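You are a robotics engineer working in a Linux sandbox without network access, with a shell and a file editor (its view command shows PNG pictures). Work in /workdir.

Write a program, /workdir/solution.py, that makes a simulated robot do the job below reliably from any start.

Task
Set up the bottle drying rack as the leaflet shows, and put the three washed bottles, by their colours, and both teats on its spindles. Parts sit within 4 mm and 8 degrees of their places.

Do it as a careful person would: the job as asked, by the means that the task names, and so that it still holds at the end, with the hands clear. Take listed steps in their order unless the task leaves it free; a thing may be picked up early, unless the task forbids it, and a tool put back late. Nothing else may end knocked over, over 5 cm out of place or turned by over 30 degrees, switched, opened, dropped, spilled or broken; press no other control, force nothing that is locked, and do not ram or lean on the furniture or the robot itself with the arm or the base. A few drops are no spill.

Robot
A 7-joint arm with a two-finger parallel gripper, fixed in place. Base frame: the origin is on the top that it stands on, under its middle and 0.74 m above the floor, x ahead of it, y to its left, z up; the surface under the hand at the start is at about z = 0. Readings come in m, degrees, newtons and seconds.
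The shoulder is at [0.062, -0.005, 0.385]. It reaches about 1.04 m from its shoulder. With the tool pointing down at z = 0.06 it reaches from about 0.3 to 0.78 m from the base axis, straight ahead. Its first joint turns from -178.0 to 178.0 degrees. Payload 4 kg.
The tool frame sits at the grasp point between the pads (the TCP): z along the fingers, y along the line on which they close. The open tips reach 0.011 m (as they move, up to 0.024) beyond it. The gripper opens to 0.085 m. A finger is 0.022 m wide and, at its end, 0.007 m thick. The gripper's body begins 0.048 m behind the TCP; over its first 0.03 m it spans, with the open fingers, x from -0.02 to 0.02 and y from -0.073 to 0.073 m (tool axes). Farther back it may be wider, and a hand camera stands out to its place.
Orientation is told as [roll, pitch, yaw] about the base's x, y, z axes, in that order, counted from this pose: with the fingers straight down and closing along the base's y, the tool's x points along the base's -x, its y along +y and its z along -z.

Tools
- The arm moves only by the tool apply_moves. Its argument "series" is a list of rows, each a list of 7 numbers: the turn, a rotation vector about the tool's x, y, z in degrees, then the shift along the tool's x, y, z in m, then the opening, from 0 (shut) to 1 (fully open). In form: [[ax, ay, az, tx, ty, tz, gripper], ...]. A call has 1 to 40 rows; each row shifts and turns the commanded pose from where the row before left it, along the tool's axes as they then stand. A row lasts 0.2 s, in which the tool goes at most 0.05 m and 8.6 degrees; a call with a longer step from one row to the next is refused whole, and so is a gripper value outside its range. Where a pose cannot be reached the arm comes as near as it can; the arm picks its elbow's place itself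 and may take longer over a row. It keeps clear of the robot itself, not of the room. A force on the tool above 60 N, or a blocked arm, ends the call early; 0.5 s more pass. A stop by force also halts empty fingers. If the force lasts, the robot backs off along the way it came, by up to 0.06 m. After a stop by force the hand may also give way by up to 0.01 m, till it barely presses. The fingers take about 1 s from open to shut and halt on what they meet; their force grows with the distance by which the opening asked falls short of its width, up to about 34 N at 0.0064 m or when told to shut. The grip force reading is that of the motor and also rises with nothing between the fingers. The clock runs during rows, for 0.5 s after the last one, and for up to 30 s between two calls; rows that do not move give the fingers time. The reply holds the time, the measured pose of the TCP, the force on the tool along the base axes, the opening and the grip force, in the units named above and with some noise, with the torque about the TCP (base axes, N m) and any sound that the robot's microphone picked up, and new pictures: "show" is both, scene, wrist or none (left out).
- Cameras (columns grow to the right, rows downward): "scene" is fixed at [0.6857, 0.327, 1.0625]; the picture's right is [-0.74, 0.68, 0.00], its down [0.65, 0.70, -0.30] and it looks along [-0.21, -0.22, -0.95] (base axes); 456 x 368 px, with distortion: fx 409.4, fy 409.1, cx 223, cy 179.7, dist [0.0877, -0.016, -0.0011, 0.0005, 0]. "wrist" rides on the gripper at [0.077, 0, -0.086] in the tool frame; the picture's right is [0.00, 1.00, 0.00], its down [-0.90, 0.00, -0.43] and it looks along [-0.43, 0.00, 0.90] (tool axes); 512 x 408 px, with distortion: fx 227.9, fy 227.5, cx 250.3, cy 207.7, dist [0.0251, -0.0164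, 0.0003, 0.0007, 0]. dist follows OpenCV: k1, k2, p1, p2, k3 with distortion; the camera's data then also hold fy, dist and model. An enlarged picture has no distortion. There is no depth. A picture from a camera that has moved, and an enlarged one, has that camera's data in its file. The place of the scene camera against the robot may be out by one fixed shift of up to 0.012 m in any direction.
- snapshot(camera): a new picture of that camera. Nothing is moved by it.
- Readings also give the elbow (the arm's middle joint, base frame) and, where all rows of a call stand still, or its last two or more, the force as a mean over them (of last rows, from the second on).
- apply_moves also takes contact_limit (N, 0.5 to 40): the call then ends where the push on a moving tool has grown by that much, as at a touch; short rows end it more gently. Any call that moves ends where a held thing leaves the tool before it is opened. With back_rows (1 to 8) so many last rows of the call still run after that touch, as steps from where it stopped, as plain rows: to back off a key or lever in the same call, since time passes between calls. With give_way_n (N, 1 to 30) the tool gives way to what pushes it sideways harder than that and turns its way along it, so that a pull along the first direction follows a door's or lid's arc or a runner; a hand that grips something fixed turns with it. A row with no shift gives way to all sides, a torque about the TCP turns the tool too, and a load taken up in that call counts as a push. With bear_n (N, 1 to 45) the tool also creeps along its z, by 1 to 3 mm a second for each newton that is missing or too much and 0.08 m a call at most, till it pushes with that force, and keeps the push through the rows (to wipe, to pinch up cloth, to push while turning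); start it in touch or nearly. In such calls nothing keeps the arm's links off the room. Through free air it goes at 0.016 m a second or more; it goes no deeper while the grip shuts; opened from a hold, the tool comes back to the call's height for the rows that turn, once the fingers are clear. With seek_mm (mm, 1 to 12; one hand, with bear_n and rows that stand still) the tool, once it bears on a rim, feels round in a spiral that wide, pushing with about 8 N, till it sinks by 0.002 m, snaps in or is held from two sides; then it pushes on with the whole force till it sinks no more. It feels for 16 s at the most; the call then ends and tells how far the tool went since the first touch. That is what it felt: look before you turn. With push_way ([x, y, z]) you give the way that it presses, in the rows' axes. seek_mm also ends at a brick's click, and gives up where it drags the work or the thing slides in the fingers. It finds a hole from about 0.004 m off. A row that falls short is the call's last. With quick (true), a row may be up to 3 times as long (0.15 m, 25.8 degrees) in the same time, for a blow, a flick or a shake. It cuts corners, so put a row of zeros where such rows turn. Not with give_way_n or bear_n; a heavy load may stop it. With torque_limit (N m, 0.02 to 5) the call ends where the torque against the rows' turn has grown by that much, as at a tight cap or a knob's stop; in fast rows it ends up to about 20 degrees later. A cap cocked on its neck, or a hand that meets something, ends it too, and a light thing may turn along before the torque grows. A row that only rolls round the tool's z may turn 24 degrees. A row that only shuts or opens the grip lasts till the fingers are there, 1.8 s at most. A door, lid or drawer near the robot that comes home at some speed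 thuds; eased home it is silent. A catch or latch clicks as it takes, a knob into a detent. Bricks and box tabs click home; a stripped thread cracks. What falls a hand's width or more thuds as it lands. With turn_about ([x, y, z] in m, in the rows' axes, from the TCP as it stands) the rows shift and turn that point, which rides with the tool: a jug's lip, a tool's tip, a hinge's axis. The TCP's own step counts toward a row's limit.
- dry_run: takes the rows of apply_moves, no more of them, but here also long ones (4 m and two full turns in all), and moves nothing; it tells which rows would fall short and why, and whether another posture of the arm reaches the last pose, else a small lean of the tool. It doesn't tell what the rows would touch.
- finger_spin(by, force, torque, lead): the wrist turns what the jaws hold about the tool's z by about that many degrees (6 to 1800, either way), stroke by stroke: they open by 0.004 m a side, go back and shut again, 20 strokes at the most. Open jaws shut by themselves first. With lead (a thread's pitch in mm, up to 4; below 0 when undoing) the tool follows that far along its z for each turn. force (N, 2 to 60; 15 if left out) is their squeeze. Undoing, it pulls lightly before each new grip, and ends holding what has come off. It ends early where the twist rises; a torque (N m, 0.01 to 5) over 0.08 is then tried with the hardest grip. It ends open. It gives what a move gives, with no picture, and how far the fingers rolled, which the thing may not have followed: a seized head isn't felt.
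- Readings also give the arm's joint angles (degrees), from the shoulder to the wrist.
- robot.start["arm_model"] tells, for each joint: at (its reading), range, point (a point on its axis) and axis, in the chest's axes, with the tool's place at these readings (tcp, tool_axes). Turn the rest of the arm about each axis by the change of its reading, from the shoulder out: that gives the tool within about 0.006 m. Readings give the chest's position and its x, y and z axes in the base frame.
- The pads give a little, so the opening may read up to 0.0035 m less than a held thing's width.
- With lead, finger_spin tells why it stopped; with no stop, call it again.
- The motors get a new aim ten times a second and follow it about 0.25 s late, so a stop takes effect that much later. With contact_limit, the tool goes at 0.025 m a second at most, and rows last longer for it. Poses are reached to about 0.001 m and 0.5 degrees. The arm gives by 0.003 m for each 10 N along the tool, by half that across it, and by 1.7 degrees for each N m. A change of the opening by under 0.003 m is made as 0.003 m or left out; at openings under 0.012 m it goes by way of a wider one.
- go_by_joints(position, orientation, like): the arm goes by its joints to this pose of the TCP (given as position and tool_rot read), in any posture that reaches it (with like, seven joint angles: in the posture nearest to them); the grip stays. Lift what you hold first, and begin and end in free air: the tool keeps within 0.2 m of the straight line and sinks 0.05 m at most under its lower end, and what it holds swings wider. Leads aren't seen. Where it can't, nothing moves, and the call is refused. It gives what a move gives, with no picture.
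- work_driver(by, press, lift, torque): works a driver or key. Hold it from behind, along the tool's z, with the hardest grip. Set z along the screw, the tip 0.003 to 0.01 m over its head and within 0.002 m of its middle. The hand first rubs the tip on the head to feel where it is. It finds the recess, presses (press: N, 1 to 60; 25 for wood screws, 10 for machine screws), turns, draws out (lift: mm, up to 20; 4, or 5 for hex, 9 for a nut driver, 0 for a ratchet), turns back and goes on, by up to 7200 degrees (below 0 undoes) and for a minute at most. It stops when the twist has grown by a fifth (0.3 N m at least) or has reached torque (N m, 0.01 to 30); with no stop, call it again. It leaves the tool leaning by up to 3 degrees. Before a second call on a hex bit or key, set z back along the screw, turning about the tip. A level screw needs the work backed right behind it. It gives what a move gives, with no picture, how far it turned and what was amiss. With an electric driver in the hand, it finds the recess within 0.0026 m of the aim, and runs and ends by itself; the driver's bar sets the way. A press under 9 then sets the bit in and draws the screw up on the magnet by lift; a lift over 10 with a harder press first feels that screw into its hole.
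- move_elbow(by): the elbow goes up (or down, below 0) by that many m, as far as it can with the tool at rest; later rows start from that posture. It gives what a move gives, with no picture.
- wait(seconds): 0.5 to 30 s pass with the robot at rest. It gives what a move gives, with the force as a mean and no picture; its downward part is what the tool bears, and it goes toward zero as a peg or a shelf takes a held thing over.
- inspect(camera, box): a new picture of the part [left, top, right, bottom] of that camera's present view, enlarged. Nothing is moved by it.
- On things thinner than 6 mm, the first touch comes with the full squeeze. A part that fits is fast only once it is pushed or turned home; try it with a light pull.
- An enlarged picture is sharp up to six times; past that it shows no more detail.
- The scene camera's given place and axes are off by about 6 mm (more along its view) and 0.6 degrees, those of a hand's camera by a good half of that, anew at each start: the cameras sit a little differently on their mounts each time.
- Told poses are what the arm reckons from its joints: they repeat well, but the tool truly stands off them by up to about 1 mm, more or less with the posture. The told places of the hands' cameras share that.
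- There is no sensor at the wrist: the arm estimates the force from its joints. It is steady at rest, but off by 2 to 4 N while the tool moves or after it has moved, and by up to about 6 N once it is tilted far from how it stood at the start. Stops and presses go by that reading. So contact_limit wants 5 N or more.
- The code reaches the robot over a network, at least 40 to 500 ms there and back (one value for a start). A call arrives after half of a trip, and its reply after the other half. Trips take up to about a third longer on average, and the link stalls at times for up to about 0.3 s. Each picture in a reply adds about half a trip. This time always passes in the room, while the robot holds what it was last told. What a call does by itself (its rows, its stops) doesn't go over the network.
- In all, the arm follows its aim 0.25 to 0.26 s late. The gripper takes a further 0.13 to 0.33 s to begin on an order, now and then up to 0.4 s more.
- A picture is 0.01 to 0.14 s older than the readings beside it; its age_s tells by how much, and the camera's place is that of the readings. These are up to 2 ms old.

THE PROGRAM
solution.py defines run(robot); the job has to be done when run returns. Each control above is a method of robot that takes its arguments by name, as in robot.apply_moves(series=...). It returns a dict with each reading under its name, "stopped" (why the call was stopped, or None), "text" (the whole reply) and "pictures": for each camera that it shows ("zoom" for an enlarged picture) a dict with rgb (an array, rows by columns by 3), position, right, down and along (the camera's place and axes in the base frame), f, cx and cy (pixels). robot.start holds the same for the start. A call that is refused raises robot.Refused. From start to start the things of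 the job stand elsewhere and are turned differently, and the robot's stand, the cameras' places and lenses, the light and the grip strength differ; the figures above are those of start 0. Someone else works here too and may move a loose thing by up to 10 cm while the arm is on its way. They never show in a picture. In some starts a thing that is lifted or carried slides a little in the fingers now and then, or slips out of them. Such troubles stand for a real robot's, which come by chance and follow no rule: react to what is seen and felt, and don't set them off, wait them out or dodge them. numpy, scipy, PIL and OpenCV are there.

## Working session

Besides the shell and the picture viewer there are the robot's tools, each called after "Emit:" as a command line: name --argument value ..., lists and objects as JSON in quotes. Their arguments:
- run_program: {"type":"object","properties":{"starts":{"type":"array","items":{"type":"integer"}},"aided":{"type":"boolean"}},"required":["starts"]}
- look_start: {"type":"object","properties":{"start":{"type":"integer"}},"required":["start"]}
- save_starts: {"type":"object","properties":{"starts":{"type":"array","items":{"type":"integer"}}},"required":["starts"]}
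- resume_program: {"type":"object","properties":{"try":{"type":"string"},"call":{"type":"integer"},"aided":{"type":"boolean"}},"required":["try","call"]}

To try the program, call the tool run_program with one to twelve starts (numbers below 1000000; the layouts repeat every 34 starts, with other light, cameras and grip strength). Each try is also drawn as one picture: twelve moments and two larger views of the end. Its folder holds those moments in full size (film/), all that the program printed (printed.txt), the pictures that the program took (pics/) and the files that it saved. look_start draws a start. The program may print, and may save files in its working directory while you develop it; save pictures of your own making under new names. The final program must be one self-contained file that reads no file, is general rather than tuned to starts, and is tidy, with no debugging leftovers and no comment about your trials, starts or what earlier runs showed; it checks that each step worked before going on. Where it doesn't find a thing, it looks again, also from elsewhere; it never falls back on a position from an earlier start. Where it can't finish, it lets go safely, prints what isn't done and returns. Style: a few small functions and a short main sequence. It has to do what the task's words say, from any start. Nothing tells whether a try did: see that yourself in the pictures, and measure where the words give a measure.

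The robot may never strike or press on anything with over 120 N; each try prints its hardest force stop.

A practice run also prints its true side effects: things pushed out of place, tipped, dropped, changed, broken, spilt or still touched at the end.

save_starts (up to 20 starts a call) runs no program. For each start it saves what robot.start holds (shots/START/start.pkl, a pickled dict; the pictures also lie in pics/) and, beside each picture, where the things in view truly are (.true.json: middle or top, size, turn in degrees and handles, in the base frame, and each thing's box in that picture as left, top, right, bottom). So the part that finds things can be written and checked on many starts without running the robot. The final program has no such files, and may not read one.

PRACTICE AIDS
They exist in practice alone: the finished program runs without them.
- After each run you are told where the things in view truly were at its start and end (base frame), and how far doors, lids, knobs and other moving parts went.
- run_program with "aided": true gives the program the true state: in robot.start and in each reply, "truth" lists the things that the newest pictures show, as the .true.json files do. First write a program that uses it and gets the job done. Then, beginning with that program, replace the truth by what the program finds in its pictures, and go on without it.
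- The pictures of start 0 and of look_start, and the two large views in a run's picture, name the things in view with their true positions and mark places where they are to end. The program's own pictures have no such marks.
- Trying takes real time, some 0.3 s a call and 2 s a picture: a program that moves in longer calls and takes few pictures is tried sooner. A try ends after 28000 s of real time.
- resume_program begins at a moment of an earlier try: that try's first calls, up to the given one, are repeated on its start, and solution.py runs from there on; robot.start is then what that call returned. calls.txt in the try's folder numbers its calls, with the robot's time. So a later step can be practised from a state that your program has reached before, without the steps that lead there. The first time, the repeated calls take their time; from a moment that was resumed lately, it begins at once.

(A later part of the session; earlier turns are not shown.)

```bash
cd /workdir; ls; ls dev; wc -l dev/p*.py dev/hooks.py; cat dev/build.sh; cat dev/p1.py
```

```text
dev
kin0.py
pics
runs
sheet.py
shots
solution.py
start0
v
build.sh
col.py
dbg.py
hooks.py
lay.py
lib0.py
m2.py
meas.py
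p1.py
p2.py
p3.py
p4.py
refit.py
t1.py
t2.py
t3.py
t4.py
t5.py
t6.py
t7.py
t8.py
t9.py
vw.py
x1.py
x2.py
x3.py
x4.py
x5.py
  165 dev/p1.py
  213 dev/p2.py
  169 dev/p3.py
  291 dev/p4.py
   76 dev/hooks.py
  914 total
#!/bin/bash
cd /workdir; cat dev/p1.py dev/p2.py dev/p3.py dev/p4.py > solution.py
[ "$1" = dev ] && cat dev/hooks.py >> solution.py
python3 -c "import ast;ast.parse(open('solution.py').read())" && wc -l solution.py
"""Set up the bottle drying rack as its leaflet shows.

Every part has a small model made of convex pieces. The outline of a model is matched to the
pictures to find a loose part, to see how it lies in the fingers and to check how it sits.
Poses are 4 x 4 matrices in the robot's base frame; lengths are in m and angles in degrees.
"""
from dataclasses import dataclass
from itertools import product

import cv2
import numpy as np
from numpy.linalg import inv, norm
from scipy.optimize import least_squares
from scipy.spatial import ConvexHull
from scipy.spatial.transform import Rotation

MM = 0.001
UP = np.array([0.0, 0.0, 1.0])
FLOOR = 2 * MM    # midway between the table and a tray's floor


class Setback(Exception):
    """Something went amiss that calls for another look and another attempt."""


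# ---------------------------------------------------------------- geometry

def pose(place=(0, 0, 0), turn=(0, 0, 0)):
    """The pose with this place and this rotation vector."""
    matrix = np.eye(4)
    matrix[:3, :3] = Rotation.from_rotvec(turn, degrees=True).as_matrix()
    matrix[:3, 3] = place
    return matrix


def raised(matrix, height):
    return pose(height * UP) @ matrix


def spun(matrix, angle):
    """The pose turned about the vertical through its origin."""
    return pose(matrix[:3, 3], angle * UP) @ pose(-matrix[:3, 3]) @ matrix


def apart(first, second):
    return norm(first[:3, 3] - second[:3, 3])


def turn_of(matrix):
    return Rotation.from_matrix(matrix[:3, :3]).as_rotvec(degrees=True)


def placed(matrix, points):
    return np.asarray(points) @ matrix[:3, :3].T + matrix[:3, 3]


def unit(vectors):
    return vectors / np.maximum(norm(vectors, axis=-1, keepdims=True), 1e-12)


def wrap(angle):
    return (angle + 180) % 360 - 180


def heading(vector):
    return np.degrees(np.arctan2(vector[1], vector[0]))


def lean(matrix):
    """The angle between a part's axis and the vertical."""
    return np.degrees(np.arccos(np.clip(matrix[2, 2], -1, 1)))


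def ramp(value, zero, one):
    return np.clip((value - zero) / (one - zero), 0, 1)


# ---------------------------------------------------------------- the parts (sizes in mm)

def lathe(*profile, at=(0, 0), flats=(0, 0)):
    """A round piece from (radius, height) pairs; flats stretch it into a rounded box."""
    angles = np.radians(np.arange(4.5, 360, 9))
    ring = np.c_[np.cos(angles), np.sin(angles)]
    return MM * np.vstack([np.c_[at + np.sign(ring) * flats + radius * ring, np.full(len(ring), height)]
                           for radius, height in profile])


def block(x, y, z):
    return MM * np.array(list(product(x, y, z)), float)


def skin(piece, spacing):
    """Points all over a convex piece, about this far apart."""
    planes = ConvexHull(piece).equations
    axes = [np.linspace(low, high, int((high - low) / spacing) + 2) for low, high in zip(piece.min(0), piece.max(0))]
    points = np.array(list(product(*axes)))
    heights = points @ planes[:, :3].T + planes[:, 3]
    near = (heights.max(1) > -spacing) & (heights.max(1) < 1e-6)
    return np.vstack([piece[::3], (points - heights.max(1)[:, None] * planes[heights.argmax(1), :3])[near]])


@dataclass(eq=False)
class Kind:
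    name: str
    colour: str
    pieces: list
    grip_at: tuple = (0, 0, 0)    # where the TCP goes
    width: float = 0              # between the fingers there
    spare: float = 14 * MM        # by how much the fingers open wider to take it
    squeeze: float = None         # by how much the fingers press in; None is the full grip
    entry: float = 0              # how far the part goes down over or into its seat
    dim_below: float = -1         # edges under this height lie in shadow
    plain: float = 0.36           # the contrast along its outline from which it counts as seen
    round: bool = True
    marks: tuple = None           # a second colour that tells front from back: (colour, points)

    def __post_init__(self):
        self.points = np.vstack(self.pieces)
        self.middle = (self.points.min(0) + self.points.max(0)) / 2
        self.half = np.ptp(self.points, axis=0) / 2
        self.size = self.half[:2].mean()
        self.body = self.pieces if self.round else self.pieces[:1]
        self.cloud = np.vstack([skin(piece, 7 * MM + self.size / 15) for piece in self.pieces])


REAR_PEGS = [(-74, 27), (0, 27), (74, 27)]
FRONT_PEGS = [(-62, -33), (62, -33)]

TAB = block((-12, 0, 12), (-80, -76), [10])
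DRAWINGS = MM * np.array([(x, 0.53 * z - 96, z) for x, z in (
    (-57, 180), (49, 160), (143, 163), (-160, 38), (-58, 42), (44, 51), (152, 51))])

BASE = Kind("drip base", "white", round=False, plain=0.25, marks=("tab", TAB), pieces=[
    lathe((4, 0), (7, 1), (8, 4), (8, 23.5), (7.5, 24.6), (6.5, 25), flats=(102, 57))])
GRATE = Kind("grate", "green", round=False, plain=0.17, dim_below=7 * MM,
             grip_at=(0, -33 * MM, 36 * MM), width=14 * MM, entry=12 * MM, pieces=[
    *[block((-105, 105), y, (0, 8)) for y in ((-60, -52), (-41, -25), (19, 35), (52, 60))],
    *[block((x - 2, x + 2), (-60, 60), (0, 8)) for x in np.linspace(-103, 103, 17)],
    *[lathe((5, 8), (5, 19), (4, 20), at=peg) for peg in REAR_PEGS + FRONT_PEGS],
    lathe((2, 8), (2, 34), (0.5, 36), at=(0, -33), flats=(14, 5))])
GRATE.body = [block((-105, 105), (-60, 60), (0, 8))]
TALL = Kind("tall spindle", "white", grip_at=(0, 0, 84 * MM), width=12 * MM, entry=12 * MM, pieces=[
    lathe((23, 0), (24, 1), (24, 7), (23, 8)), lathe((16, 8), (16, 16), (6.5, 28)),
    lathe((6.5, 28), (5.5, 91), (4, 94))])
SHORT = Kind("short spindle", "purple", grip_at=(0, 0, 43 * MM), width=38 * MM, entry=12 * MM, pieces=[
    lathe((16, 0), (17, 1), (17, 8), (9, 12)), lathe((9, 12), (7.9, 32)),
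    lathe((7.9, 32), (19, 35), (19, 39)), lathe((11.5, 39), (11.5, 46), (9.6, 48))])
TEAT = Kind("teat", "cream", grip_at=(0, 0, 27 * MM), width=37 * MM, squeeze=3 * MM, entry=8 * MM, pieces=[
    lathe((23, 0), (23, 3)), lathe((18.6, 3), (18.5, 13), (16.6, 18), (11.5, 23), (6, 28)),
    lathe((6, 28), (6.2, 37), (4, 41))])
PINK, BLUE, YELLOW = (
    Kind(f"{colour} bottle", colour, grip_at=(0, 0, 90 * MM), width=52 * MM, entry=86 * MM, pieces=[
        lathe((20, 0), (20, 16)), lathe((20, 16), (26, 30), (26, 106), (24, 108))])
    for colour in ("pink", "blue", "yellow"))
LEAFLET = Kind("leaflet", "paper", round=False, plain=0.1, marks=("print", DRAWINGS), pieces=[
    MM * np.array([(x, y, z) for x in (-210, 210) for y, z in ((-96, 0), (44, 265), (96, 0))])])

GRATE_IN_BASE = pose((0, 0, 13 * MM))
# The leaflet's steps: each part and its seat, in the axes of the seated grate (the tab is toward -y).
STEPS = [(kind, pose(MM * np.array([*peg, height]))) for kind, peg, height in [
    (GRATE, (0, 0), 0),
    *[(TALL, peg, 8) for peg in REAR_PEGS],
    *[(SHORT, peg, 8) for peg in FRONT_PEGS],
    *[(bottle, peg, 16) for bottle, peg in zip((PINK, BLUE, YELLOW), REAR_PEGS)],
    *[(TEAT, peg, 47) for peg in FRONT_PEGS]]]
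```

```bash
cd /workdir; cat dev/p2.py
```

```text
# ---------------------------------------------------------------- seeing

# A tint is the pair log(R/G), log(B/G). A pale colour has a tint. The others have a hue in that plane,
# the strengths at which they begin and at which they are plain, and the brightness under which they fade.
HUES = {"green": (-127, 0.05, 0.5, 1), "yellow": (-80, 0.12, 0.5, 0.25), "orange": (-50, 0.15, 0.5, 0.25),
        "pink": (22, 0.05, 0.25, 0.25), "purple": (60, 0.1, 0.45, 0.25), "blue": (132, 0.17, 0.36, 0.2)}
PALE = {"white": (0, 0), "cream": (0.03, -0.065)}
TABLE_TINT = np.array([-0.105, 0.085])


def tint_of(rgb):
    logs = np.log(cv2.GaussianBlur(rgb, (0, 0), 0.7) + 6)
    return logs[..., [0, 2]] - logs[..., 1:2]


def colour_cast(picture):
    """The tint that white things have in this camera: it pairs with that of the pale blue table."""
    tint = tint_of(cv2.blur(picture["rgb"].astype("f4"), (3, 3)))[picture["rgb"].min(2) > 60]
    step, span = 0.005, 0.4
    counts = np.histogram2d(*tint.T, bins=round(2 * span / step), range=[(-span, span)] * 2)[0]
    counts = cv2.GaussianBlur(counts, (0, 0), 2.5)
    pairs = counts * np.roll(counts, -np.round(TABLE_TINT / step).astype(int), (0, 1))
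    return (np.array(np.unravel_index(pairs.argmax(), pairs.shape)) + 0.5) * step - span


def camera_pose(picture):
    matrix = pose(picture["position"])
    matrix[:3, :3] = Rotation.from_matrix(np.c_[picture["right"], picture["down"], picture["along"]]).as_matrix()
    return matrix


class View:
    """A picture without distortion, its camera's pose, and the pieces known to block the sight."""

    def __init__(self, picture, camera, cast, blockers=()):
        self.camera, self.eye, self.f = camera, camera[:3, 3], picture["f"]
        self.blocked = [rim_of(piece, self.eye) for piece in blockers]
        self.lens = np.array([[self.f, 0, picture["cx"]], [0, picture.get("fy", self.f), picture["cy"]], [0, 0, 1]])
        self.rgb = picture["rgb"].astype("f4")
        if "dist" in picture:
            self.rgb = cv2.undistort(self.rgb, self.lens, np.array(picture["dist"], float))
        self.tint = tint_of(self.rgb) - np.float32(cast)
        self.bright = cv2.GaussianBlur(self.rgb.max(2), (0, 0), 0.6)
        self.bright /= max(np.percentile(self.bright, 98), 1)
        self.maps = {}

    def likeness(self, colour):
        """How much each pixel looks like this colour, from 0 to 1."""
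        if colour not in self.maps:
            if colour == "print":    # green drawings on white paper
                green, white = (cv2.GaussianBlur(self.likeness(name), (0, 0), 8) for name in ("green", "white"))
                like = ramp(green, 0.002, 0.02) * ramp(white, 0.1, 0.25)
            elif colour == "tab":    # orange, widened for a rough match
                like = ramp(cv2.GaussianBlur(self.likeness("orange"), (0, 0), 6), 0, 0.2)
            elif colour == "paper":    # white, with its print filled in
                like = cv2.morphologyEx(self.likeness("white"), cv2.MORPH_CLOSE, np.ones((17, 17)))
            elif colour in PALE:
                like = ramp(norm(self.tint - PALE[colour], axis=2), 0.085, 0.035) * ramp(self.bright, 0.25, 0.5)
            else:
                hue, begins, plain, dim = HUES[colour]
                like = ramp(abs(wrap(heading(self.tint.T).T - hue)), 28, 16)
                like *= ramp(norm(self.tint, axis=2) * ramp(self.bright, 0, dim), begins, plain)
            self.maps[colour] = like.astype("f4")
        return self.maps[colour]

    def pixels(self, points):
        rays = (points - self.eye) @ (self.lens @ self.camera[:3, :3].T).T
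        return rays[..., :2] / np.maximum(rays[..., 2:], 1e-3)

    def holds(self, points):
        pixels = self.pixels(points)
        return ((pixels > 3) & (pixels < np.array(self.rgb.shape[1::-1]) - 4)).all(-1)

    def sample(self, image, points):
        """The image's values at a two-dimensional array of points."""
        return cv2.remap(image, self.pixels(points).astype("f4"), None, cv2.INTER_LINEAR)


def rim_of(piece, eye):
    """The edges that bound a convex piece as seen from the eye, with their outward normals."""
    rays = unit(piece - eye)
    ahead = unit(rays.mean(0))
    side = unit(np.cross(ahead, (0.6, 0.8, 0.1)))
    flat = np.c_[rays @ side, rays @ np.cross(ahead, side)] / np.maximum(rays @ ahead, 0.02)[:, None]
    first = cv2.convexHull((1e3 * flat).astype("f4"), returnPoints=False).ravel()
    second = np.roll(first, -1)
    normals = np.cross(rays[second], rays[first])
    return piece[first], piece[second], unit(normals), norm(normals, axis=1)


def outline(pieces, where, view, marks):
    """Up to so many points on the outline of these pieces, their outward normals, and which the view shows."""
    rims = [rim_of(placed(where, piece), view.eye) for piece in pieces]
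    starts, ends, normals, spans = (np.concatenate(column) for column in zip(*rims))
    ends_at = np.cumsum(spans)
    marks = np.linspace(0, ends_at[-1], marks, endpoint=False)
    edge = np.searchsorted(ends_at, marks, side="right")
    share = (ends_at[edge] - marks) / spans[edge]
    points, normals = ends[edge] + share[:, None] * (starts[edge] - ends[edge]), normals[edge]
    rays = points + 0.2 * MM * normals - view.eye

    def clear_of(rims):
        return np.all([np.ones(len(rays), bool)] + [(rays @ rim[2].T).max(1) > 0 for rim in rims], axis=0)

    outer = clear_of(rims)
    shown = clear_of(view.blocked) & view.holds(points)
    return points[outer], normals[outer], shown[outer]


def edge_offsets(view, colour, points, normals, reach):
    """How far along each normal the colour ends in the picture, and how clearly."""
    pixel = np.median(norm(points - view.eye, axis=1)) / view.f
    count = int(np.ceil(reach / pixel)) + 3
    steps = np.arange(-count, count + 1)
    lines = points[:, None] + pixel * steps[:, None] * normals[:, None]
    like, rgb = view.sample(view.likeness(colour), lines), view.sample(view.rgb, lines)
    fall = np.maximum(like[:, :-6] + like[:, 1:-5] - like[:, 5:-1] - like[:, 6:], 0) / 2
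    slope = norm(rgb[:, 4:-2] - rgb[:, 2:-4], axis=2)
    best = (fall ** 2 * slope * (1 - 0.5 * (steps[3:-3] / count) ** 2)).argmax(1)
    rows = np.arange(len(points))
    near = np.clip(best[:, None] + (-1, 0, 1), 0, slope.shape[1] - 1)
    weights = slope[rows[:, None], near] ** 2 + 1e-6
    return pixel * ((near * weights).sum(1) / weights.sum(1) + steps[3]), ramp(fall[rows, best], 0.08, 0.25)


def fit(kind, guess, view, slack, frame=None, reach=5 * MM):
    """Match the part's outline to the view; return its pose and the share of the outline that is there.

    slack: how far the guess may be off along and about the axes of frame (by default the base
    frame's axes at the part).
    """
    frame = pose(guess[:3, 3]) if frame is None else frame
    pixel = norm(placed(guess, kind.middle) - view.eye) / view.f
    prior = np.diag(1 / np.r_[slack[:3], np.radians(slack[3:])] ** 2)
    change, where = np.zeros(6), guess
    for attempt in range(9):
        width = max(reach * 0.65 ** attempt, 2.5 * pixel, 0.8 * MM)
        points, normals, shown = outline(kind.pieces, where, view, 100 * max(len(kind.pieces), 3))
        shown &= placed(inv(where), points)[:, 2] > kind.dim_below
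        if shown.sum() < 25:
            return guess, 0.0
        points, normals = points[shown], normals[shown]
        offsets, clear = edge_offsets(view, kind.colour, points, normals, width)
        along = normals @ frame[:3, :3]
        slopes = np.c_[along, np.cross(placed(inv(frame), points), along)]
        step = np.zeros(6)
        for scale in (1, 0.5, 0.25):
            weights = clear / (1 + ((offsets - slopes @ step) / (scale * width)) ** 2) ** 2
            weighted = slopes.T * weights * 25 / (len(points) * (0.2 * width) ** 2)
            step = np.linalg.solve(weighted @ slopes + prior, weighted @ offsets - prior @ change)
        change += step
        where = frame @ pose(change[:3], np.degrees(change[3:])) @ inv(frame) @ guess
    there = clear * (abs(offsets - slopes @ step) < max(1.2 * pixel, 0.7 * MM))
    return where, there.sum() / max(len(points), (0.4 if kind.round else 0.1) * len(shown))


def patches(kind, view, height):
    """The places at this height where the view shows a patch of the part's colour and size, best first."""
    span = np.arange(-1.1, 1.1, kind.size / 5)
    plane = np.dstack(np.meshgrid(span, span, height))
    like = view.sample(view.likeness(kind.marks[0] if kind.marks else kind.colour), plane)
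    peaks = cv2.GaussianBlur(like, (0, 0), 2.5) - cv2.GaussianBlur(like, (0, 0), 5)
    tops = (peaks == cv2.dilate(peaks, np.ones((7, 7)))) & (peaks > 0.02)
    return plane[tops][np.argsort(-peaks[tops])]


def best_shift(kind, guesses, view, step, count):
    """The guess, shifted by up to count steps, with the most colour inside its outline and the least outside."""
    shifts = step * np.array(list(product(range(-count, count + 1), range(-count, count + 1), [0])))[:, None]
    like, depth, results = view.likeness(kind.colour), max(step, 3 * MM), []
    for guess in guesses:
        points, normals, _ = outline(kind.body, guess, view, 100)
        inside, outside = points + shifts - depth * normals, points + shifts + depth * normals
        scores = np.mean((view.sample(like, inside) - view.sample(like, outside)) * view.holds(outside), axis=1)
        if kind.marks:
            scores *= view.sample(view.likeness(kind.marks[0]), placed(guess, kind.marks[1]) + shifts).mean(1)
        results.append((scores.max(), pose(shifts[scores.argmax(), 0]) @ guess))
    return max(results, key=lambda result: result[0])


def tint_over(kind, where, view):
    points = placed(where, kind.cloud)
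    return np.median(view.sample(view.tint, points[None])[0], axis=0)


def rightly_pale(kind, where, view):
    """Whether a white or cream part has its own tint rather than the other."""
    creamy = tint_over(kind, where, view) @ unit(np.array(PALE["cream"])) > 0.026
    return kind.colour not in PALE or creamy == (kind.colour == "cream")


def search(kind, view, floor=FLOOR):
    """Rough poses of the parts of this kind that stand in the view, the plainest first."""
    found, step = [], kind.size / 5
    for spot in patches(kind, view, floor + kind.points[:, 2].mean())[:12]:
        guesses = [pose((*spot[:2], floor), angle * UP) for angle in ([0] if kind.round else range(0, 360, 12))]
        score, guess = best_shift(kind, guesses, view, step, 5)
        for finer in (2, 4, 8) if score > kind.plain / 3 else ():
            guesses = [spun(guess, angle) for angle in ([0] if kind.round else np.arange(-20, 21, 10) / finer)]
            score, guess = best_shift(kind, guesses, view, step / finer, 2)
        if score > kind.plain and rightly_pale(kind, guess, view):
            found.append((score, guess))
    return distinct([guess for _, guess in sorted(found, key=lambda result: -result[0])], kind)


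def distinct(poses, kind):
    """The poses without those that overlap an earlier one."""
    kept = []
    for where in poses:
        if all(norm(where[:2, 3] - other[:2, 3]) > 1.3 * kind.size for other in kept):
            kept.append(where)
    return kept
```

```bash
cd /workdir; cat dev/p3.py
```

```text
# ---------------------------------------------------------------- the arm

SHOULDER = np.array([0.06, 0.0, 0.385])
UPPER_ARM, FOREARM, HAND = 0.421, 0.314, 0.31
FULL_OPENING = 85 * MM
STAND = skin(block((-130, 125), (-155, 275), (0, 105)), 20 * MM)
FINGERS_DOWN = pose(turn=(180, 0, 0))


def hand_pose(place, facing, tilt=0):
    """Fingers down with the camera toward the heading facing; tilt swings the fingertips that way."""
    return pose(place, facing * UP) @ pose(turn=(0, -tilt, 0)) @ FINGERS_DOWN


def hand_blocks(opening):
    """The hand in the tool's axes: pads, finger links and palm, then wrist and camera."""
    half = min(opening / 2 / MM, 43)
    tip = 11 + 13 * np.sqrt(1 - (half / 43) ** 2)
    return [*[block((-11, 11), (side * half, side * (half + 12)), (tip - 38, tip)) for side in (-1, 1)],
            *[block((-19, 19), (side * half, side * (half + 30)), (-48, tip - 32)) for side in (-1, 1)],
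            block((-20, 20), (-73, 73), (-78, -48)),
            block((-47, 47), (-50, 50), (-360, -70)), block((40, 100), (-45, 45), (-125, -70))]


def gap(blocks, where, cloud):
    """The least distance from these blocks, in this pose, to the cloud's points; at most 0.1."""
    lows, highs = np.min(blocks, axis=1)[:, None], np.max(blocks, axis=1)[:, None]
    points = placed(inv(where), cloud)
    points = points[((points > lows.min(0) - 0.1) & (points < highs.max(0) + 0.1)).all(1)]
    beyond = np.maximum(lows - points, points - highs)
    return np.min(norm(np.maximum(beyond, 0), axis=2) + np.minimum(beyond.max(2), 0), initial=0.1)


def stance(tcp, roll_near=0):
    """A pose as the arm takes it: heading, radius, height, the hand's roll and its swing from the vertical."""
    offset, attitude = tcp[:3, 3] - SHOULDER, tcp @ FINGERS_DOWN
    *_, z, w = Rotation.from_matrix(attitude[:3, :3]).as_quat()
    facing = 2 * heading((w, z))
    roll = roll_near + wrap(facing - heading(offset) - roll_near)
    return np.array([heading(offset), norm(offset[:2]), tcp[2, 3], roll, *turn_of(spun(attitude, -facing))[:2]])


def pose_of(values):
    bearing, radius, height, roll, *swing = values
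    return (pose(SHOULDER * (1, 1, 0), bearing * UP) @ pose((radius, 0, height), roll * UP)
            @ pose(turn=(*swing, 0)) @ FINGERS_DOWN)


def reachable(tcp):
    wrist = placed(tcp, (0, 0, -HAND)) - SHOULDER
    span, outward = norm(wrist), unit(wrist * (1, 1, 0))
    if not 0.255 < span < 0.718 or norm(wrist[:2]) < 0.15:
        return False
    dip = np.arccos((span ** 2 + FOREARM ** 2 - UPPER_ARM ** 2) / (2 * span * FOREARM)) - np.arcsin(wrist[2] / span)
    forearm = np.cos(dip) * outward - np.sin(dip) * UP
    roll = wrap(stance(tcp)[3] + heading(tcp[:3, 3] - SHOULDER) - heading(wrist))
    return forearm @ tcp[:3, 2] > np.cos(np.radians(110)) and abs(roll) < 152


def eased(between, stride=0.04):
    """Poses along the curve between(0..1), a row apart, with a gentle start and end."""
    probes = [between(share) for share in np.linspace(0, 1, 9)]
    rows = 8 * max(max(apart(a, b) / stride, norm(turn_of(inv(a) @ b)) / 7.5) for a, b in zip(probes, probes[1:]))
    count = int(rows) + 3
    speeds = np.cumsum([min(row + 1, count - row, 3) for row in range(count)])
    return [between(share) for share in speeds / speeds[-1]]


class Arm:
    def __init__(self, robot):
        self.robot = robot
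        self.read(robot.start)
        self.aim, self.opening = self.tcp, min(self.width, FULL_OPENING)

    def read(self, reply):
        attitude = Rotation.from_euler("xyz", reply["tool_rot"], degrees=True).as_rotvec(degrees=True)
        self.tcp = pose(reply["position"], attitude) @ pose(turn=(0, 180, 0))
        self.width, self.roll = reply["grip_width"], reply["joint angles"][-1]

    def follow(self, path, **options):
        """Go through these poses; return why the arm stopped early, or None."""
        for first in range(0, len(path), 40):
            goals = path[first:first + 40]
            steps = [inv(start) @ goal for start, goal in zip([self.aim, *goals], goals)]
            rows = [[*turn_of(step), *step[:3, 3], self.opening / FULL_OPENING] for step in steps]
            reply = self.robot.apply_moves(series=np.array(rows).tolist(), **options)
            self.read(reply)
            self.aim = goals[-1]
            if reply["stopped"]:
                self.aim = self.tcp
                return reply["stopped"]
        miss, twist = apart(self.aim, self.tcp), norm(turn_of(inv(self.aim) @ self.tcp))
        if miss > 1.5 * MM or twist > 0.7:
            self.aim = self.tcp
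        return "the arm fell short" if miss > 8 * MM or twist > 4 else None

    def line(self, goal, stride=0.04):
        start, turn = self.aim, turn_of(inv(self.aim) @ goal)
        return eased(lambda share: pose(share * (goal - start)[:3, 3]) @ start @ pose(turn=share * turn), stride)

    def move(self, path):
        if stopped := self.follow(path):
            raise Setback(stopped)

    def go(self, goal):
        self.move(self.line(goal))

    def feel(self, goal):
        """Go slowly toward the goal till something is touched; return the way that is left."""
        self.follow(self.line(goal, stride=4.5 * MM), contact_limit=10)
        return apart(self.tcp, goal)

    def feel_round(self):
        """Bear down and feel round in a small spiral till the part sinks."""
        self.follow([self.aim] * 2, bear_n=12, seek_mm=3, push_way=(-self.aim[2, :3]).tolist())
        self.aim = self.tcp

    def travel(self, goal, is_clear):
        """Go up, across at the lowest height that is clear, and down to the goal."""
        start, end = stance(self.aim, self.roll), stance(goal)
        for height in np.arange(max(start[2], end[2]), 0.46, 0.01):
            corners = [start, np.r_[start[:2], height, start[3:]], np.r_[end[:2], height, end[3:]], end]
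            if all(is_clear(pose_of(values)) for values in np.linspace(corners[1], corners[2], 30)):
                legs = [(a, b) for a, b in zip(corners, corners[1:]) if norm(b - a) > 1e-6]
                return self.move([step for a, b in legs for step in eased(lambda share: pose_of(a + share * (b - a)))])
        raise Setback("there is no clear way")

    def grip(self, opening):
        self.opening = float(np.clip(opening, 0, FULL_OPENING))
        self.follow([self.aim])


class Cameras:
    """The two cameras, with the correction of the wrist camera's place on the hand."""

    def __init__(self, robot, arm):
        self.robot, self.arm = robot, arm
        self.first = robot.start["pictures"]["wrist"]
        self.mount, self.fix = inv(arm.tcp) @ camera_pose(self.first), np.eye(4)
        self.cast = None

    def scene(self):
        picture = self.robot.snapshot(camera="scene")["pictures"]["scene"]
        return View(picture, camera_pose(picture), colour_cast(picture))

    def wrist(self, around=None, blockers=()):
        """A view from the wrist, enlarged around these points if any are given; its tcp is the hand's pose."""
        if around is None:
            picture = self.robot.snapshot(camera="wrist")["pictures"]["wrist"]
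        else:
            picture = self.robot.inspect(camera="wrist", box=self.box(around))["pictures"]["zoom"]
        if self.cast is None:
            self.cast = colour_cast(picture)
        tcp = camera_pose(picture) @ inv(self.mount)
        hand = [placed(tcp, piece) for piece in hand_blocks(self.arm.width)[:5] + hand_blocks(self.arm.width - 6 * MM)[:2]]
        view = View(picture, camera_pose(picture) @ self.fix, self.cast, [*hand, *blockers])
        view.tcp = tcp
        return view

    def box(self, points):
        rays = placed(inv(self.arm.tcp @ self.mount @ self.fix), points)
        pixels = self.first["f"] * rays[:, :2] / np.maximum(rays[:, 2:], 0.02) + (self.first["cx"], self.first["cy"])
        size = np.array(self.first["rgb"].shape[1::-1])
        pixels = np.clip(pixels, 0, size)
        half = size / 2 * min(np.max((np.ptp(pixels, axis=0) + 45) / size), 1)
        middle = np.clip((pixels.min(0) + pixels.max(0)) / 2, half, size - half)
        return np.r_[middle - half, middle + half].round().astype(int).tolist()
```

```bash
cd /workdir; cat dev/p4.py; cat dev/hooks.py
```

```text
# ---------------------------------------------------------------- the job

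# How far a guess may be off, along and about the axes.
STANDING = (5 * MM, 5 * MM, 2 * MM, 0.1, 0.1, 2)
LYING_FLAT = (4 * MM, 4 * MM, 0.5 * MM, 0.1, 0.1, 2)
IN_HAND = (3 * MM, 1 * MM, 3 * MM, 0.2, 1, 0.3)
FREE = (5 * MM, 5 * MM, 5 * MM, 2, 2, 2)
SURE = 0.55    # the share of an outline that has to be there
TILTS = (0, 10, -10, 18, -18, 26, 34, 42)


class Job:
    def __init__(self, robot):
        self.arm = Arm(robot)
        self.cameras = Cameras(robot, self.arm)
        self.todo, self.done = list(STEPS), []
        self.loose = {kind: [] for kind, _ in STEPS}
        self.leaflet = None
        self.rack = None    # the pose of the seated grate, or the one that it will have
        self.held = None    # the part in the fingers and its pose in the tool's axes

    # ---- what stands where

    def base(self):
        return self.rack @ inv(GRATE_IN_BASE)

    def things(self, but=None):
        """Everything known on the table as (kind, pose), except what stands at the pose but."""
        things = [(kind, where) for kind, poses in self.loose.items() for where in poses]
        things += [(kind, self.rack @ seat) for kind, seat in self.done]
        things += [(BASE, self.base())] if self.rack is not None else []
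        things += [(LEAFLET, self.leaflet)] if self.leaflet is not None else []
        return [(kind, where) for kind, where in things if but is None or apart(where, but) > 10 * MM]

    def cloud(self, but=None):
        return np.vstack([STAND, *[placed(where, kind.cloud) for kind, where in self.things(but)]])

    def in_the_open(self, where):
        """Whether a loose part can stand there: within reach, and neither in the leaflet nor in the rack."""
        def inside(frame, *half):
            return frame is not None and (abs(placed(inv(frame), where[:3, 3])[:2]) < half).all()

        return (0.15 < norm(where[:2, 3] - SHOULDER[:2]) < 0.95
                and not inside(self.leaflet, 0.23, 0.2) and not inside(self.rack, 0.125, 0.08))

    def note(self, view):
        """Bring the list of loose parts up to date with this view."""
        for kind, known in self.loose.items():
            left = sum(kind is other for other, _ in self.todo) - (self.held is not None and self.held[0] is kind)
            seen = [where for where in search(kind, view) if self.in_the_open(where)] if left else []
            known = sorted(known, key=lambda where: view.holds(where[:3, 3]))
            self.loose[kind] = distinct(seen + known, kind)[:left]

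    def note_fixtures(self, view):
        for where in search(LEAFLET, view)[:1] if self.leaflet is None else ():
            self.leaflet = where
        for where in search(BASE, view)[:1] if not self.done else ():
            self.rack = where @ pose(-FLOOR * UP) @ GRATE_IN_BASE

    def look_around(self, satisfied):
        """Look with both cameras, and again with the arm elsewhere, till satisfied."""
        view = self.cameras.scene()
        middle = heading(view.eye - view.camera[:3, 2] * view.eye[2] / view.camera[2, 2] - SHOULDER)
        for turn in (None, -40, 40, 0, -75, 75):
            if turn is not None:
                self.travel(pose_of([middle + turn, 0.5, 0.36, 0, 0, -15]))
            for view in [view] if turn is None else [self.cameras.scene(), self.cameras.wrist()]:
                self.note_fixtures(view)
                self.note(view)
            if satisfied():
                return True
        return False

    # ---- moving

    def travel(self, goal):
        cloud, hand = self.cloud(), hand_blocks(max(self.arm.opening, self.arm.width))
        load = [(hand, np.eye(4))]
        if self.held:
            kind, hold = self.held
            load.append(([block(*np.c_[kind.middle - kind.half, kind.middle + kind.half] / MM)], hold))
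        least = 0.33 if self.leaflet is None else 0.03

        def is_clear(tcp):
            return all(placed(tcp @ part, blocks)[..., 2].min() > least and gap(blocks, tcp @ part, cloud) > 18 * MM
                       for blocks, part in load)

        self.arm.travel(goal, is_clear)

    def best_turn(self, kind, where, hold, rise):
        """The roomiest pose of the hand that holds the part so at this place, with its rating."""
        cloud, hand = self.cloud(but=where), hand_blocks(kind.width + kind.spare)
        cloud = cloud[norm(cloud[:, :2] - where[:2, 3], axis=1) < 0.3]
        options = [(-np.inf, None)]
        for angle in range(0, 360, 15) if kind.round else [0]:
            tcp = spun(where, angle) @ inv(hold)
            if reachable(tcp) and reachable(raised(tcp, rise)):
                room = -0.012 * np.exp(-gap(hand, tcp, cloud) / (4 * MM))
                sight = gap([block((30, 80), (-20, 20), (-90, -20))], tcp, cloud)
                options.append((room + 0.1 * min(sight, 0.05) - 1e-5 * abs(stance(tcp)[3]), tcp))
        return max(options, key=lambda option: option[0])

    def plan_hold(self, kind, where, seat):
        """The pose of the hand that is best for taking the part here and for setting it on its seat."""
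        options = []
        for tilt, facing in product(TILTS, [0] if kind.round else [0, 180]):
            hold = inv(raised(hand_pose(kind.grip_at, facing, tilt), 0.011 * abs(np.radians(tilt))))
            taking, grasp = self.best_turn(kind, where, hold, 0.1)
            setting, _ = self.best_turn(kind, self.rack @ seat, hold, kind.entry + 0.03)
            options.append((taking + setting - 4e-4 * abs(tilt), grasp))
        return max(options, key=lambda option: option[0])[1]

    # ---- measuring

    def measure(self, kind, guess, slack, frame=None):
        """A close look at a thing: its pose, or None if it isn't about there."""
        view = self.cameras.wrist(placed(guess, kind.points), self.blockers(kind, guess))
        self.view = view
        guesses = [guess, spun(guess, 180)] if kind is GRATE and slack is STANDING else [guess]
        for step in (0, 3 * MM):
            starts = [best_shift(kind, [start], view, step, 4)[1] for start in guesses] if step else guesses
            where, _ = max((fit(kind, start, view, slack, frame) for start in starts), key=lambda result: result[1])
            where, support = fit(kind, where, view, slack, frame, reach=2 * MM)
            if support > SURE:
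                return where if slack is not STANDING or rightly_pale(kind, where, view) else None
        return None

    def blockers(self, kind, where):
        """The pieces of other things that may hide this one from the wrist camera."""
        eye = (self.arm.tcp @ self.cameras.mount)[:3, 3]
        others = [(other, place) for other, place in self.things() if other.round and apart(place, where) > 0.03
                  and (not kind.round or norm(place[:2, 3] - eye[:2]) < norm(where[:2, 3] - eye[:2]))]
        if self.held and self.held[0] is not kind:
            others.append((self.held[0], self.arm.tcp @ self.held[1]))
        return [placed(place, piece) for other, place in others for piece in other.body]

    def lookout(self, where, roll, height=0.25, aside=0.0):
        """A pose from which the wrist camera looks down on this place."""
        facing = heading(where[:3, 3] - SHOULDER) + roll
        return hand_pose(where[:3, 3] + height * UP, facing) @ pose((0.2 * height - 0.077, aside, 0.086))

    def calibrate(self):
        """See the base from all sides, and correct the wrist camera's place so that the views agree."""
        sightings = []
        for roll, height, aside in ((-135, 0.31, 0.05), (-45, 0.23, -0.04), (45, 0.31, 0.05), (135, 0.23, -0.04)):
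            self.travel(self.lookout(self.base(), roll, height, aside))
            view = self.cameras.wrist()
            self.note_fixtures(view)
            where = self.measure(BASE, self.base(), FREE)
            if where is None:
                raise Setback("the base is not where it was")
            self.cameras.cast += tint_over(BASE, where, self.view)
            if sightings:
                self.note(view)
            sightings.append((self.view.camera @ inv(self.cameras.fix), inv(self.view.camera) @ where))
        corners = block((-110, 110), (-65, 65), [25])

        def disagreement(x):
            fix, base = pose(x[:3] * MM, x[3:6]), pose((*x[6:8] * MM, 0), x[8] * UP) @ self.base()
            misses = [placed(camera @ fix @ seen, corners) - placed(base, corners) for camera, seen in sightings]
            return np.r_[np.ravel(misses) / MM, x[:6] * (0.1, 0.1, 0.1, 1, 1, 1)]

        result = least_squares(disagreement, np.zeros(9))
        if np.std(result.fun) > 1.2:
            raise Setback("the views of the base disagree")
        self.cameras.fix = pose(result.x[:3] * MM, result.x[3:6])
        self.rack = pose((*result.x[6:8] * MM, 0), result.x[8] * UP) @ self.rack

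    def measure_rack(self):
        kind, offset = (GRATE, np.eye(4)) if self.done else (BASE, GRATE_IN_BASE)
        where = self.measure(kind, self.rack @ inv(offset), LYING_FLAT)
        if where is None:
            raise Setback("the rack is not where it was")
        self.rack = where @ offset

    def measure_held(self):
        kind, hold = self.held
        where = self.measure(kind, self.arm.tcp @ hold, IN_HAND, self.arm.tcp)
        if where is None:
            raise Setback(f"the {kind.name} is not in the fingers as it was")
        self.held = kind, inv(self.view.tcp) @ where

    # ---- the steps

    def survey(self):
        if not self.look_around(lambda: self.rack is not None and self.leaflet is not None) and self.rack is None:
            raise Setback("the drip base is nowhere to be seen")
        self.calibrate()

    def approach(self, kind, seat):
        """Find a loose part and stand over it with open fingers; return its pose and the hand's to take it."""
        for _ in range(6):
            if not self.loose[kind] and not self.look_around(lambda: self.loose[kind]):
                break
            guess = self.loose[kind][0]
            grasp = self.plan_hold(kind, guess, seat)
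            if grasp is not None:
                self.travel(raised(grasp, 0.1))
                self.note(self.cameras.wrist())
                guess = min(self.loose[kind], key=lambda where: apart(where, guess))
                where = self.measure(kind, guess, STANDING)
            self.loose[kind] = [other for other in self.loose[kind] if other is not guess]
            if grasp is not None and where is not None:
                self.loose[kind].insert(0, where)
                if (grasp := self.plan_hold(kind, where, seat)) is not None:
                    self.arm.grip(kind.width + kind.spare)
                    self.travel(raised(grasp, kind.half[2] * 2 - kind.grip_at[2] + 0.035))
                    return where, grasp
        raise Setback(f"no {kind.name} was found within reach")

    def pick(self, kind, seat):
        guess, grasp = self.approach(kind, seat)
        where = self.measure(kind, guess, STANDING)
        if where is None:
            raise Setback(f"the {kind.name} has been moved")
        grasp = where @ inv(guess) @ grasp
        self.arm.go(raised(grasp, self.arm.tcp[2, 3] - grasp[2, 3] - 5 * MM))
        if self.arm.feel(grasp) > 4 * MM:
            raise Setback(f"the fingers met something on the way to the {kind.name}")
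        self.arm.grip(kind.width - kind.squeeze if kind.squeeze else 0)
        if abs(self.arm.width - kind.width) > 5 * MM:
            raise Setback(f"the fingers did not close on the {kind.name}")
        hold = inv(self.arm.tcp) @ where
        hold[1, 3] -= placed(hold, kind.grip_at)[1]
        self.held = kind, hold
        del self.loose[kind][0]

    def put(self, kind, seat):
        for _ in range(4):
            _, goal = self.best_turn(kind, self.rack @ seat, self.held[1], kind.entry + 0.03)
            if goal is None:
                raise Setback(f"the {kind.name} cannot be brought to its seat as it is held")
            aim = inv(self.rack) @ goal @ self.held[1]
            aside = np.zeros(3) if self.done else 0.035 * self.rack[:3, 1] + 0.025 * unit(goal[:3, 0] * (1, 1, 0))
            self.travel(pose(aside) @ raised(goal, kind.entry + 0.022))
            self.measure_rack()
            self.measure_held()
            goal = self.rack @ aim @ inv(self.held[1])
            self.arm.go(raised(goal, kind.entry + 0.012))
            self.arm.feel(raised(goal, -4 * MM))
            if 4 * MM < self.arm.tcp[2, 3] - goal[2, 3] < 15 * MM and kind in (TALL, SHORT):
                self.arm.feel_round()
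            if self.arm.tcp[2, 3] - goal[2, 3] < 4 * MM:
                return self.release()
            self.arm.go(raised(goal, kind.entry + 0.022))
        raise Setback(f"the {kind.name} does not go home")

    def release(self):
        kind, _ = self.held
        self.arm.grip(kind.width + kind.spare)
        self.held = None
        self.arm.go(raised(self.arm.tcp, kind.half[2] * 2 - kind.grip_at[2] + 0.045))

    def sits(self, kind, seat):
        goal = self.rack @ seat
        where = self.measure(kind, goal, FREE)
        return where is not None and norm(placed(where - goal, kind.middle)) < 3.5 * MM and lean(where) < 6

    def mount(self, step):
        kind, seat = step
        for _ in range(5):
            try:
                if not self.held:
                    self.pick(kind, seat)
                self.put(kind, seat)
                if self.sits(kind, seat):
                    self.done.append(self.todo.pop(0))
                    return
                raise Setback(f"the {kind.name} does not sit right")
            except Setback as setback:
                print(f"Setback: {setback}")
                self.recover()
        raise Setback("gave up")

    def recover(self):
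        if self.held and abs(self.arm.width - self.held[0].width) > 5 * MM:
            self.held = None
        if not self.held:
            self.arm.grip(max(self.arm.opening, self.arm.width + 14 * MM))
        self.arm.go(raised(self.arm.tcp, 0.05))
        self.note(self.cameras.wrist())


def run(robot):
    job = Job(robot)
    job.survey()
    while job.todo:
        job.mount(job.todo[0])
    job.travel(raised(job.arm.tcp, 0.3 - job.arm.tcp[2, 3]))


# ======== DEV HOOKS
import pickle, time, traceback
np.set_printoptions(precision=1, suppress=True, linewidth=200)
KEY={BASE:'drip base',GRATE:'rack grate',TALL:'tall',SHORT:'short',TEAT:'teat',PINK:'pink',BLUE:'blue',YELLOW:'yellow',LEAFLET:'leaflet'}
_print=print; _F=open('dev.txt','w')
def print(*a):
    s=' '.join(map(str,a)); _F.write(s+'\n'); _F.flush()
    if not s.startswith(('  [','==','calib')): _print(f"[{ST['n']}]",s)
LOG=[]; ST=dict(truth=[],t=0,n=0,pic=None)
def _truth_err(kind,W):
    T=[t for t in ST['truth'] if KEY[kind] in t['name']]
    if not T: return ''
    mid=kind.middle+((0,-.01,0) if kind is BASE else 0); c=placed(W,mid)
    t=min(T,key=lambda t:norm(c-t['centre'])); e=(c-t['centre'])*1e3
    return f"err {e} lean {lean(W):.1f}/{t['tilt']}"+('' if kind.round else f" yaw {wrap(heading(W[:3,0])-t['yaw']):.1f}")
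class Proxy:
    def __init__(s,r): s._r=r; s.start=r.start; s.Refused=r.Refused
    def __getattr__(s,name):
        f=getattr(s._r,name)
        def g(**k):
            r=f(**k); ST['n']+=1; ST['t']=r.get('time',ST['t'])
            if r.get('pictures'):
                ST['pic']=list(r['pictures'].values())[0]; t=r.get('truth') or []; ST['truth']=t['things'] if isinstance(t,dict) else t
            if r.get('stopped') and 'by as much as was asked' not in r['stopped']: print(f"t={ST['t']} STOP",r['stopped'][:200],np.array(r['position'])*1e3)
            if name=='apply_moves':
                snd=[l for l in r['text'].split('\n') if 'sound' in l or 'heard' in l]
                if snd: print(f"  [{ST['n']}] t={ST['t']}",snd)
                ST['last']=r
            return r
        return g
_fit=fit
def fit(*a,**k):
    r=_fit(*a,**k); ST['fit']=r; return r
_measure=Job.measure
def measure(self,kind,guess,slack,*a,**k):
    r=_measure(self,kind,guess,slack,*a,**k); W,s=ST['fit']
    import sys; who=sys._getframe(1).f_code.co_name
    print(f"  [{ST['n']}] {who:12s} {kind.name:13s} sup {s:.2f} moved {(W-guess)[:3,3]*1e3} {_truth_err(kind,W)}")
    v=self.view
    if who=='measure_held':
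        T=[t for t in ST['truth'] if KEY[kind] in t['name']]; c=placed(guess,kind.middle)
        if T:
            t=min(T,key=lambda t:norm(c-t['centre'])); d=(t['centre']-c)@v.tcp[:3,:3]*1e3
            if norm(d)>3 or t['tilt']>2: print('slide',kind.name,d,'tilt',t['tilt'],'fit',_truth_err(kind,W),'%.2f'%s)
    LOG.append(dict(n=ST['n'],who=who,kind=kind.name,guess=guess,W=W,sup=s,pic=ST['pic'],camera=v.camera,tcp=v.tcp,blocked=v.blocked,cast=self.cameras.cast.copy(),truth=ST['truth'],slack=slack))
    return r
Job.measure=measure
_feel=Arm.feel
def feel(self,goal,*a,**k):
    r=_feel(self,goal,*a,**k); L=ST['last']
    print(f"  [{ST['n']}] feel left {(self.tcp-goal)[:3,3]*1e3} F {L['contact_force']} stop {bool(L['stopped'])} stance {stance(goal)*(1,1e3,1e3,1,1,1)} j7 {self.roll}"); return r
Arm.feel=feel
_fr=Arm.feel_round
def feel_round(self):
    z=self.tcp.copy(); _fr(self); print('seek',(self.tcp-z)[:3,3]*1e3,ST['last']['stopped'])
Arm.feel_round=feel_round
_grip=Arm.grip
def grip(self,o):
    _grip(self,o)
    if o<self.width+.0005: print(f"  [{ST['n']}] grip {self.width*1e3:.1f} {ST['last']['gripper_force']}")
Arm.grip=grip
_mount=Job.mount
def mount(self,step):
    print(f"== {step[0].name} t={ST['t']} call {ST['n']}"); return _mount(self,step)
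Job.mount=mount
_ls=least_squares
def least_squares(f,x):
    r=_ls(f,x); print('calib',r.x.round(2).tolist(),'std %.2f'%np.std(r.fun)); return r
_run=run
def run(robot):
    try: _run(Proxy(robot))
    except Exception: print(traceback.format_exc()[-400:])
    finally:
        pickle.dump(LOG,open('log.pkl','wb')); print('end t',ST['t'],'calls',ST['n'])
```

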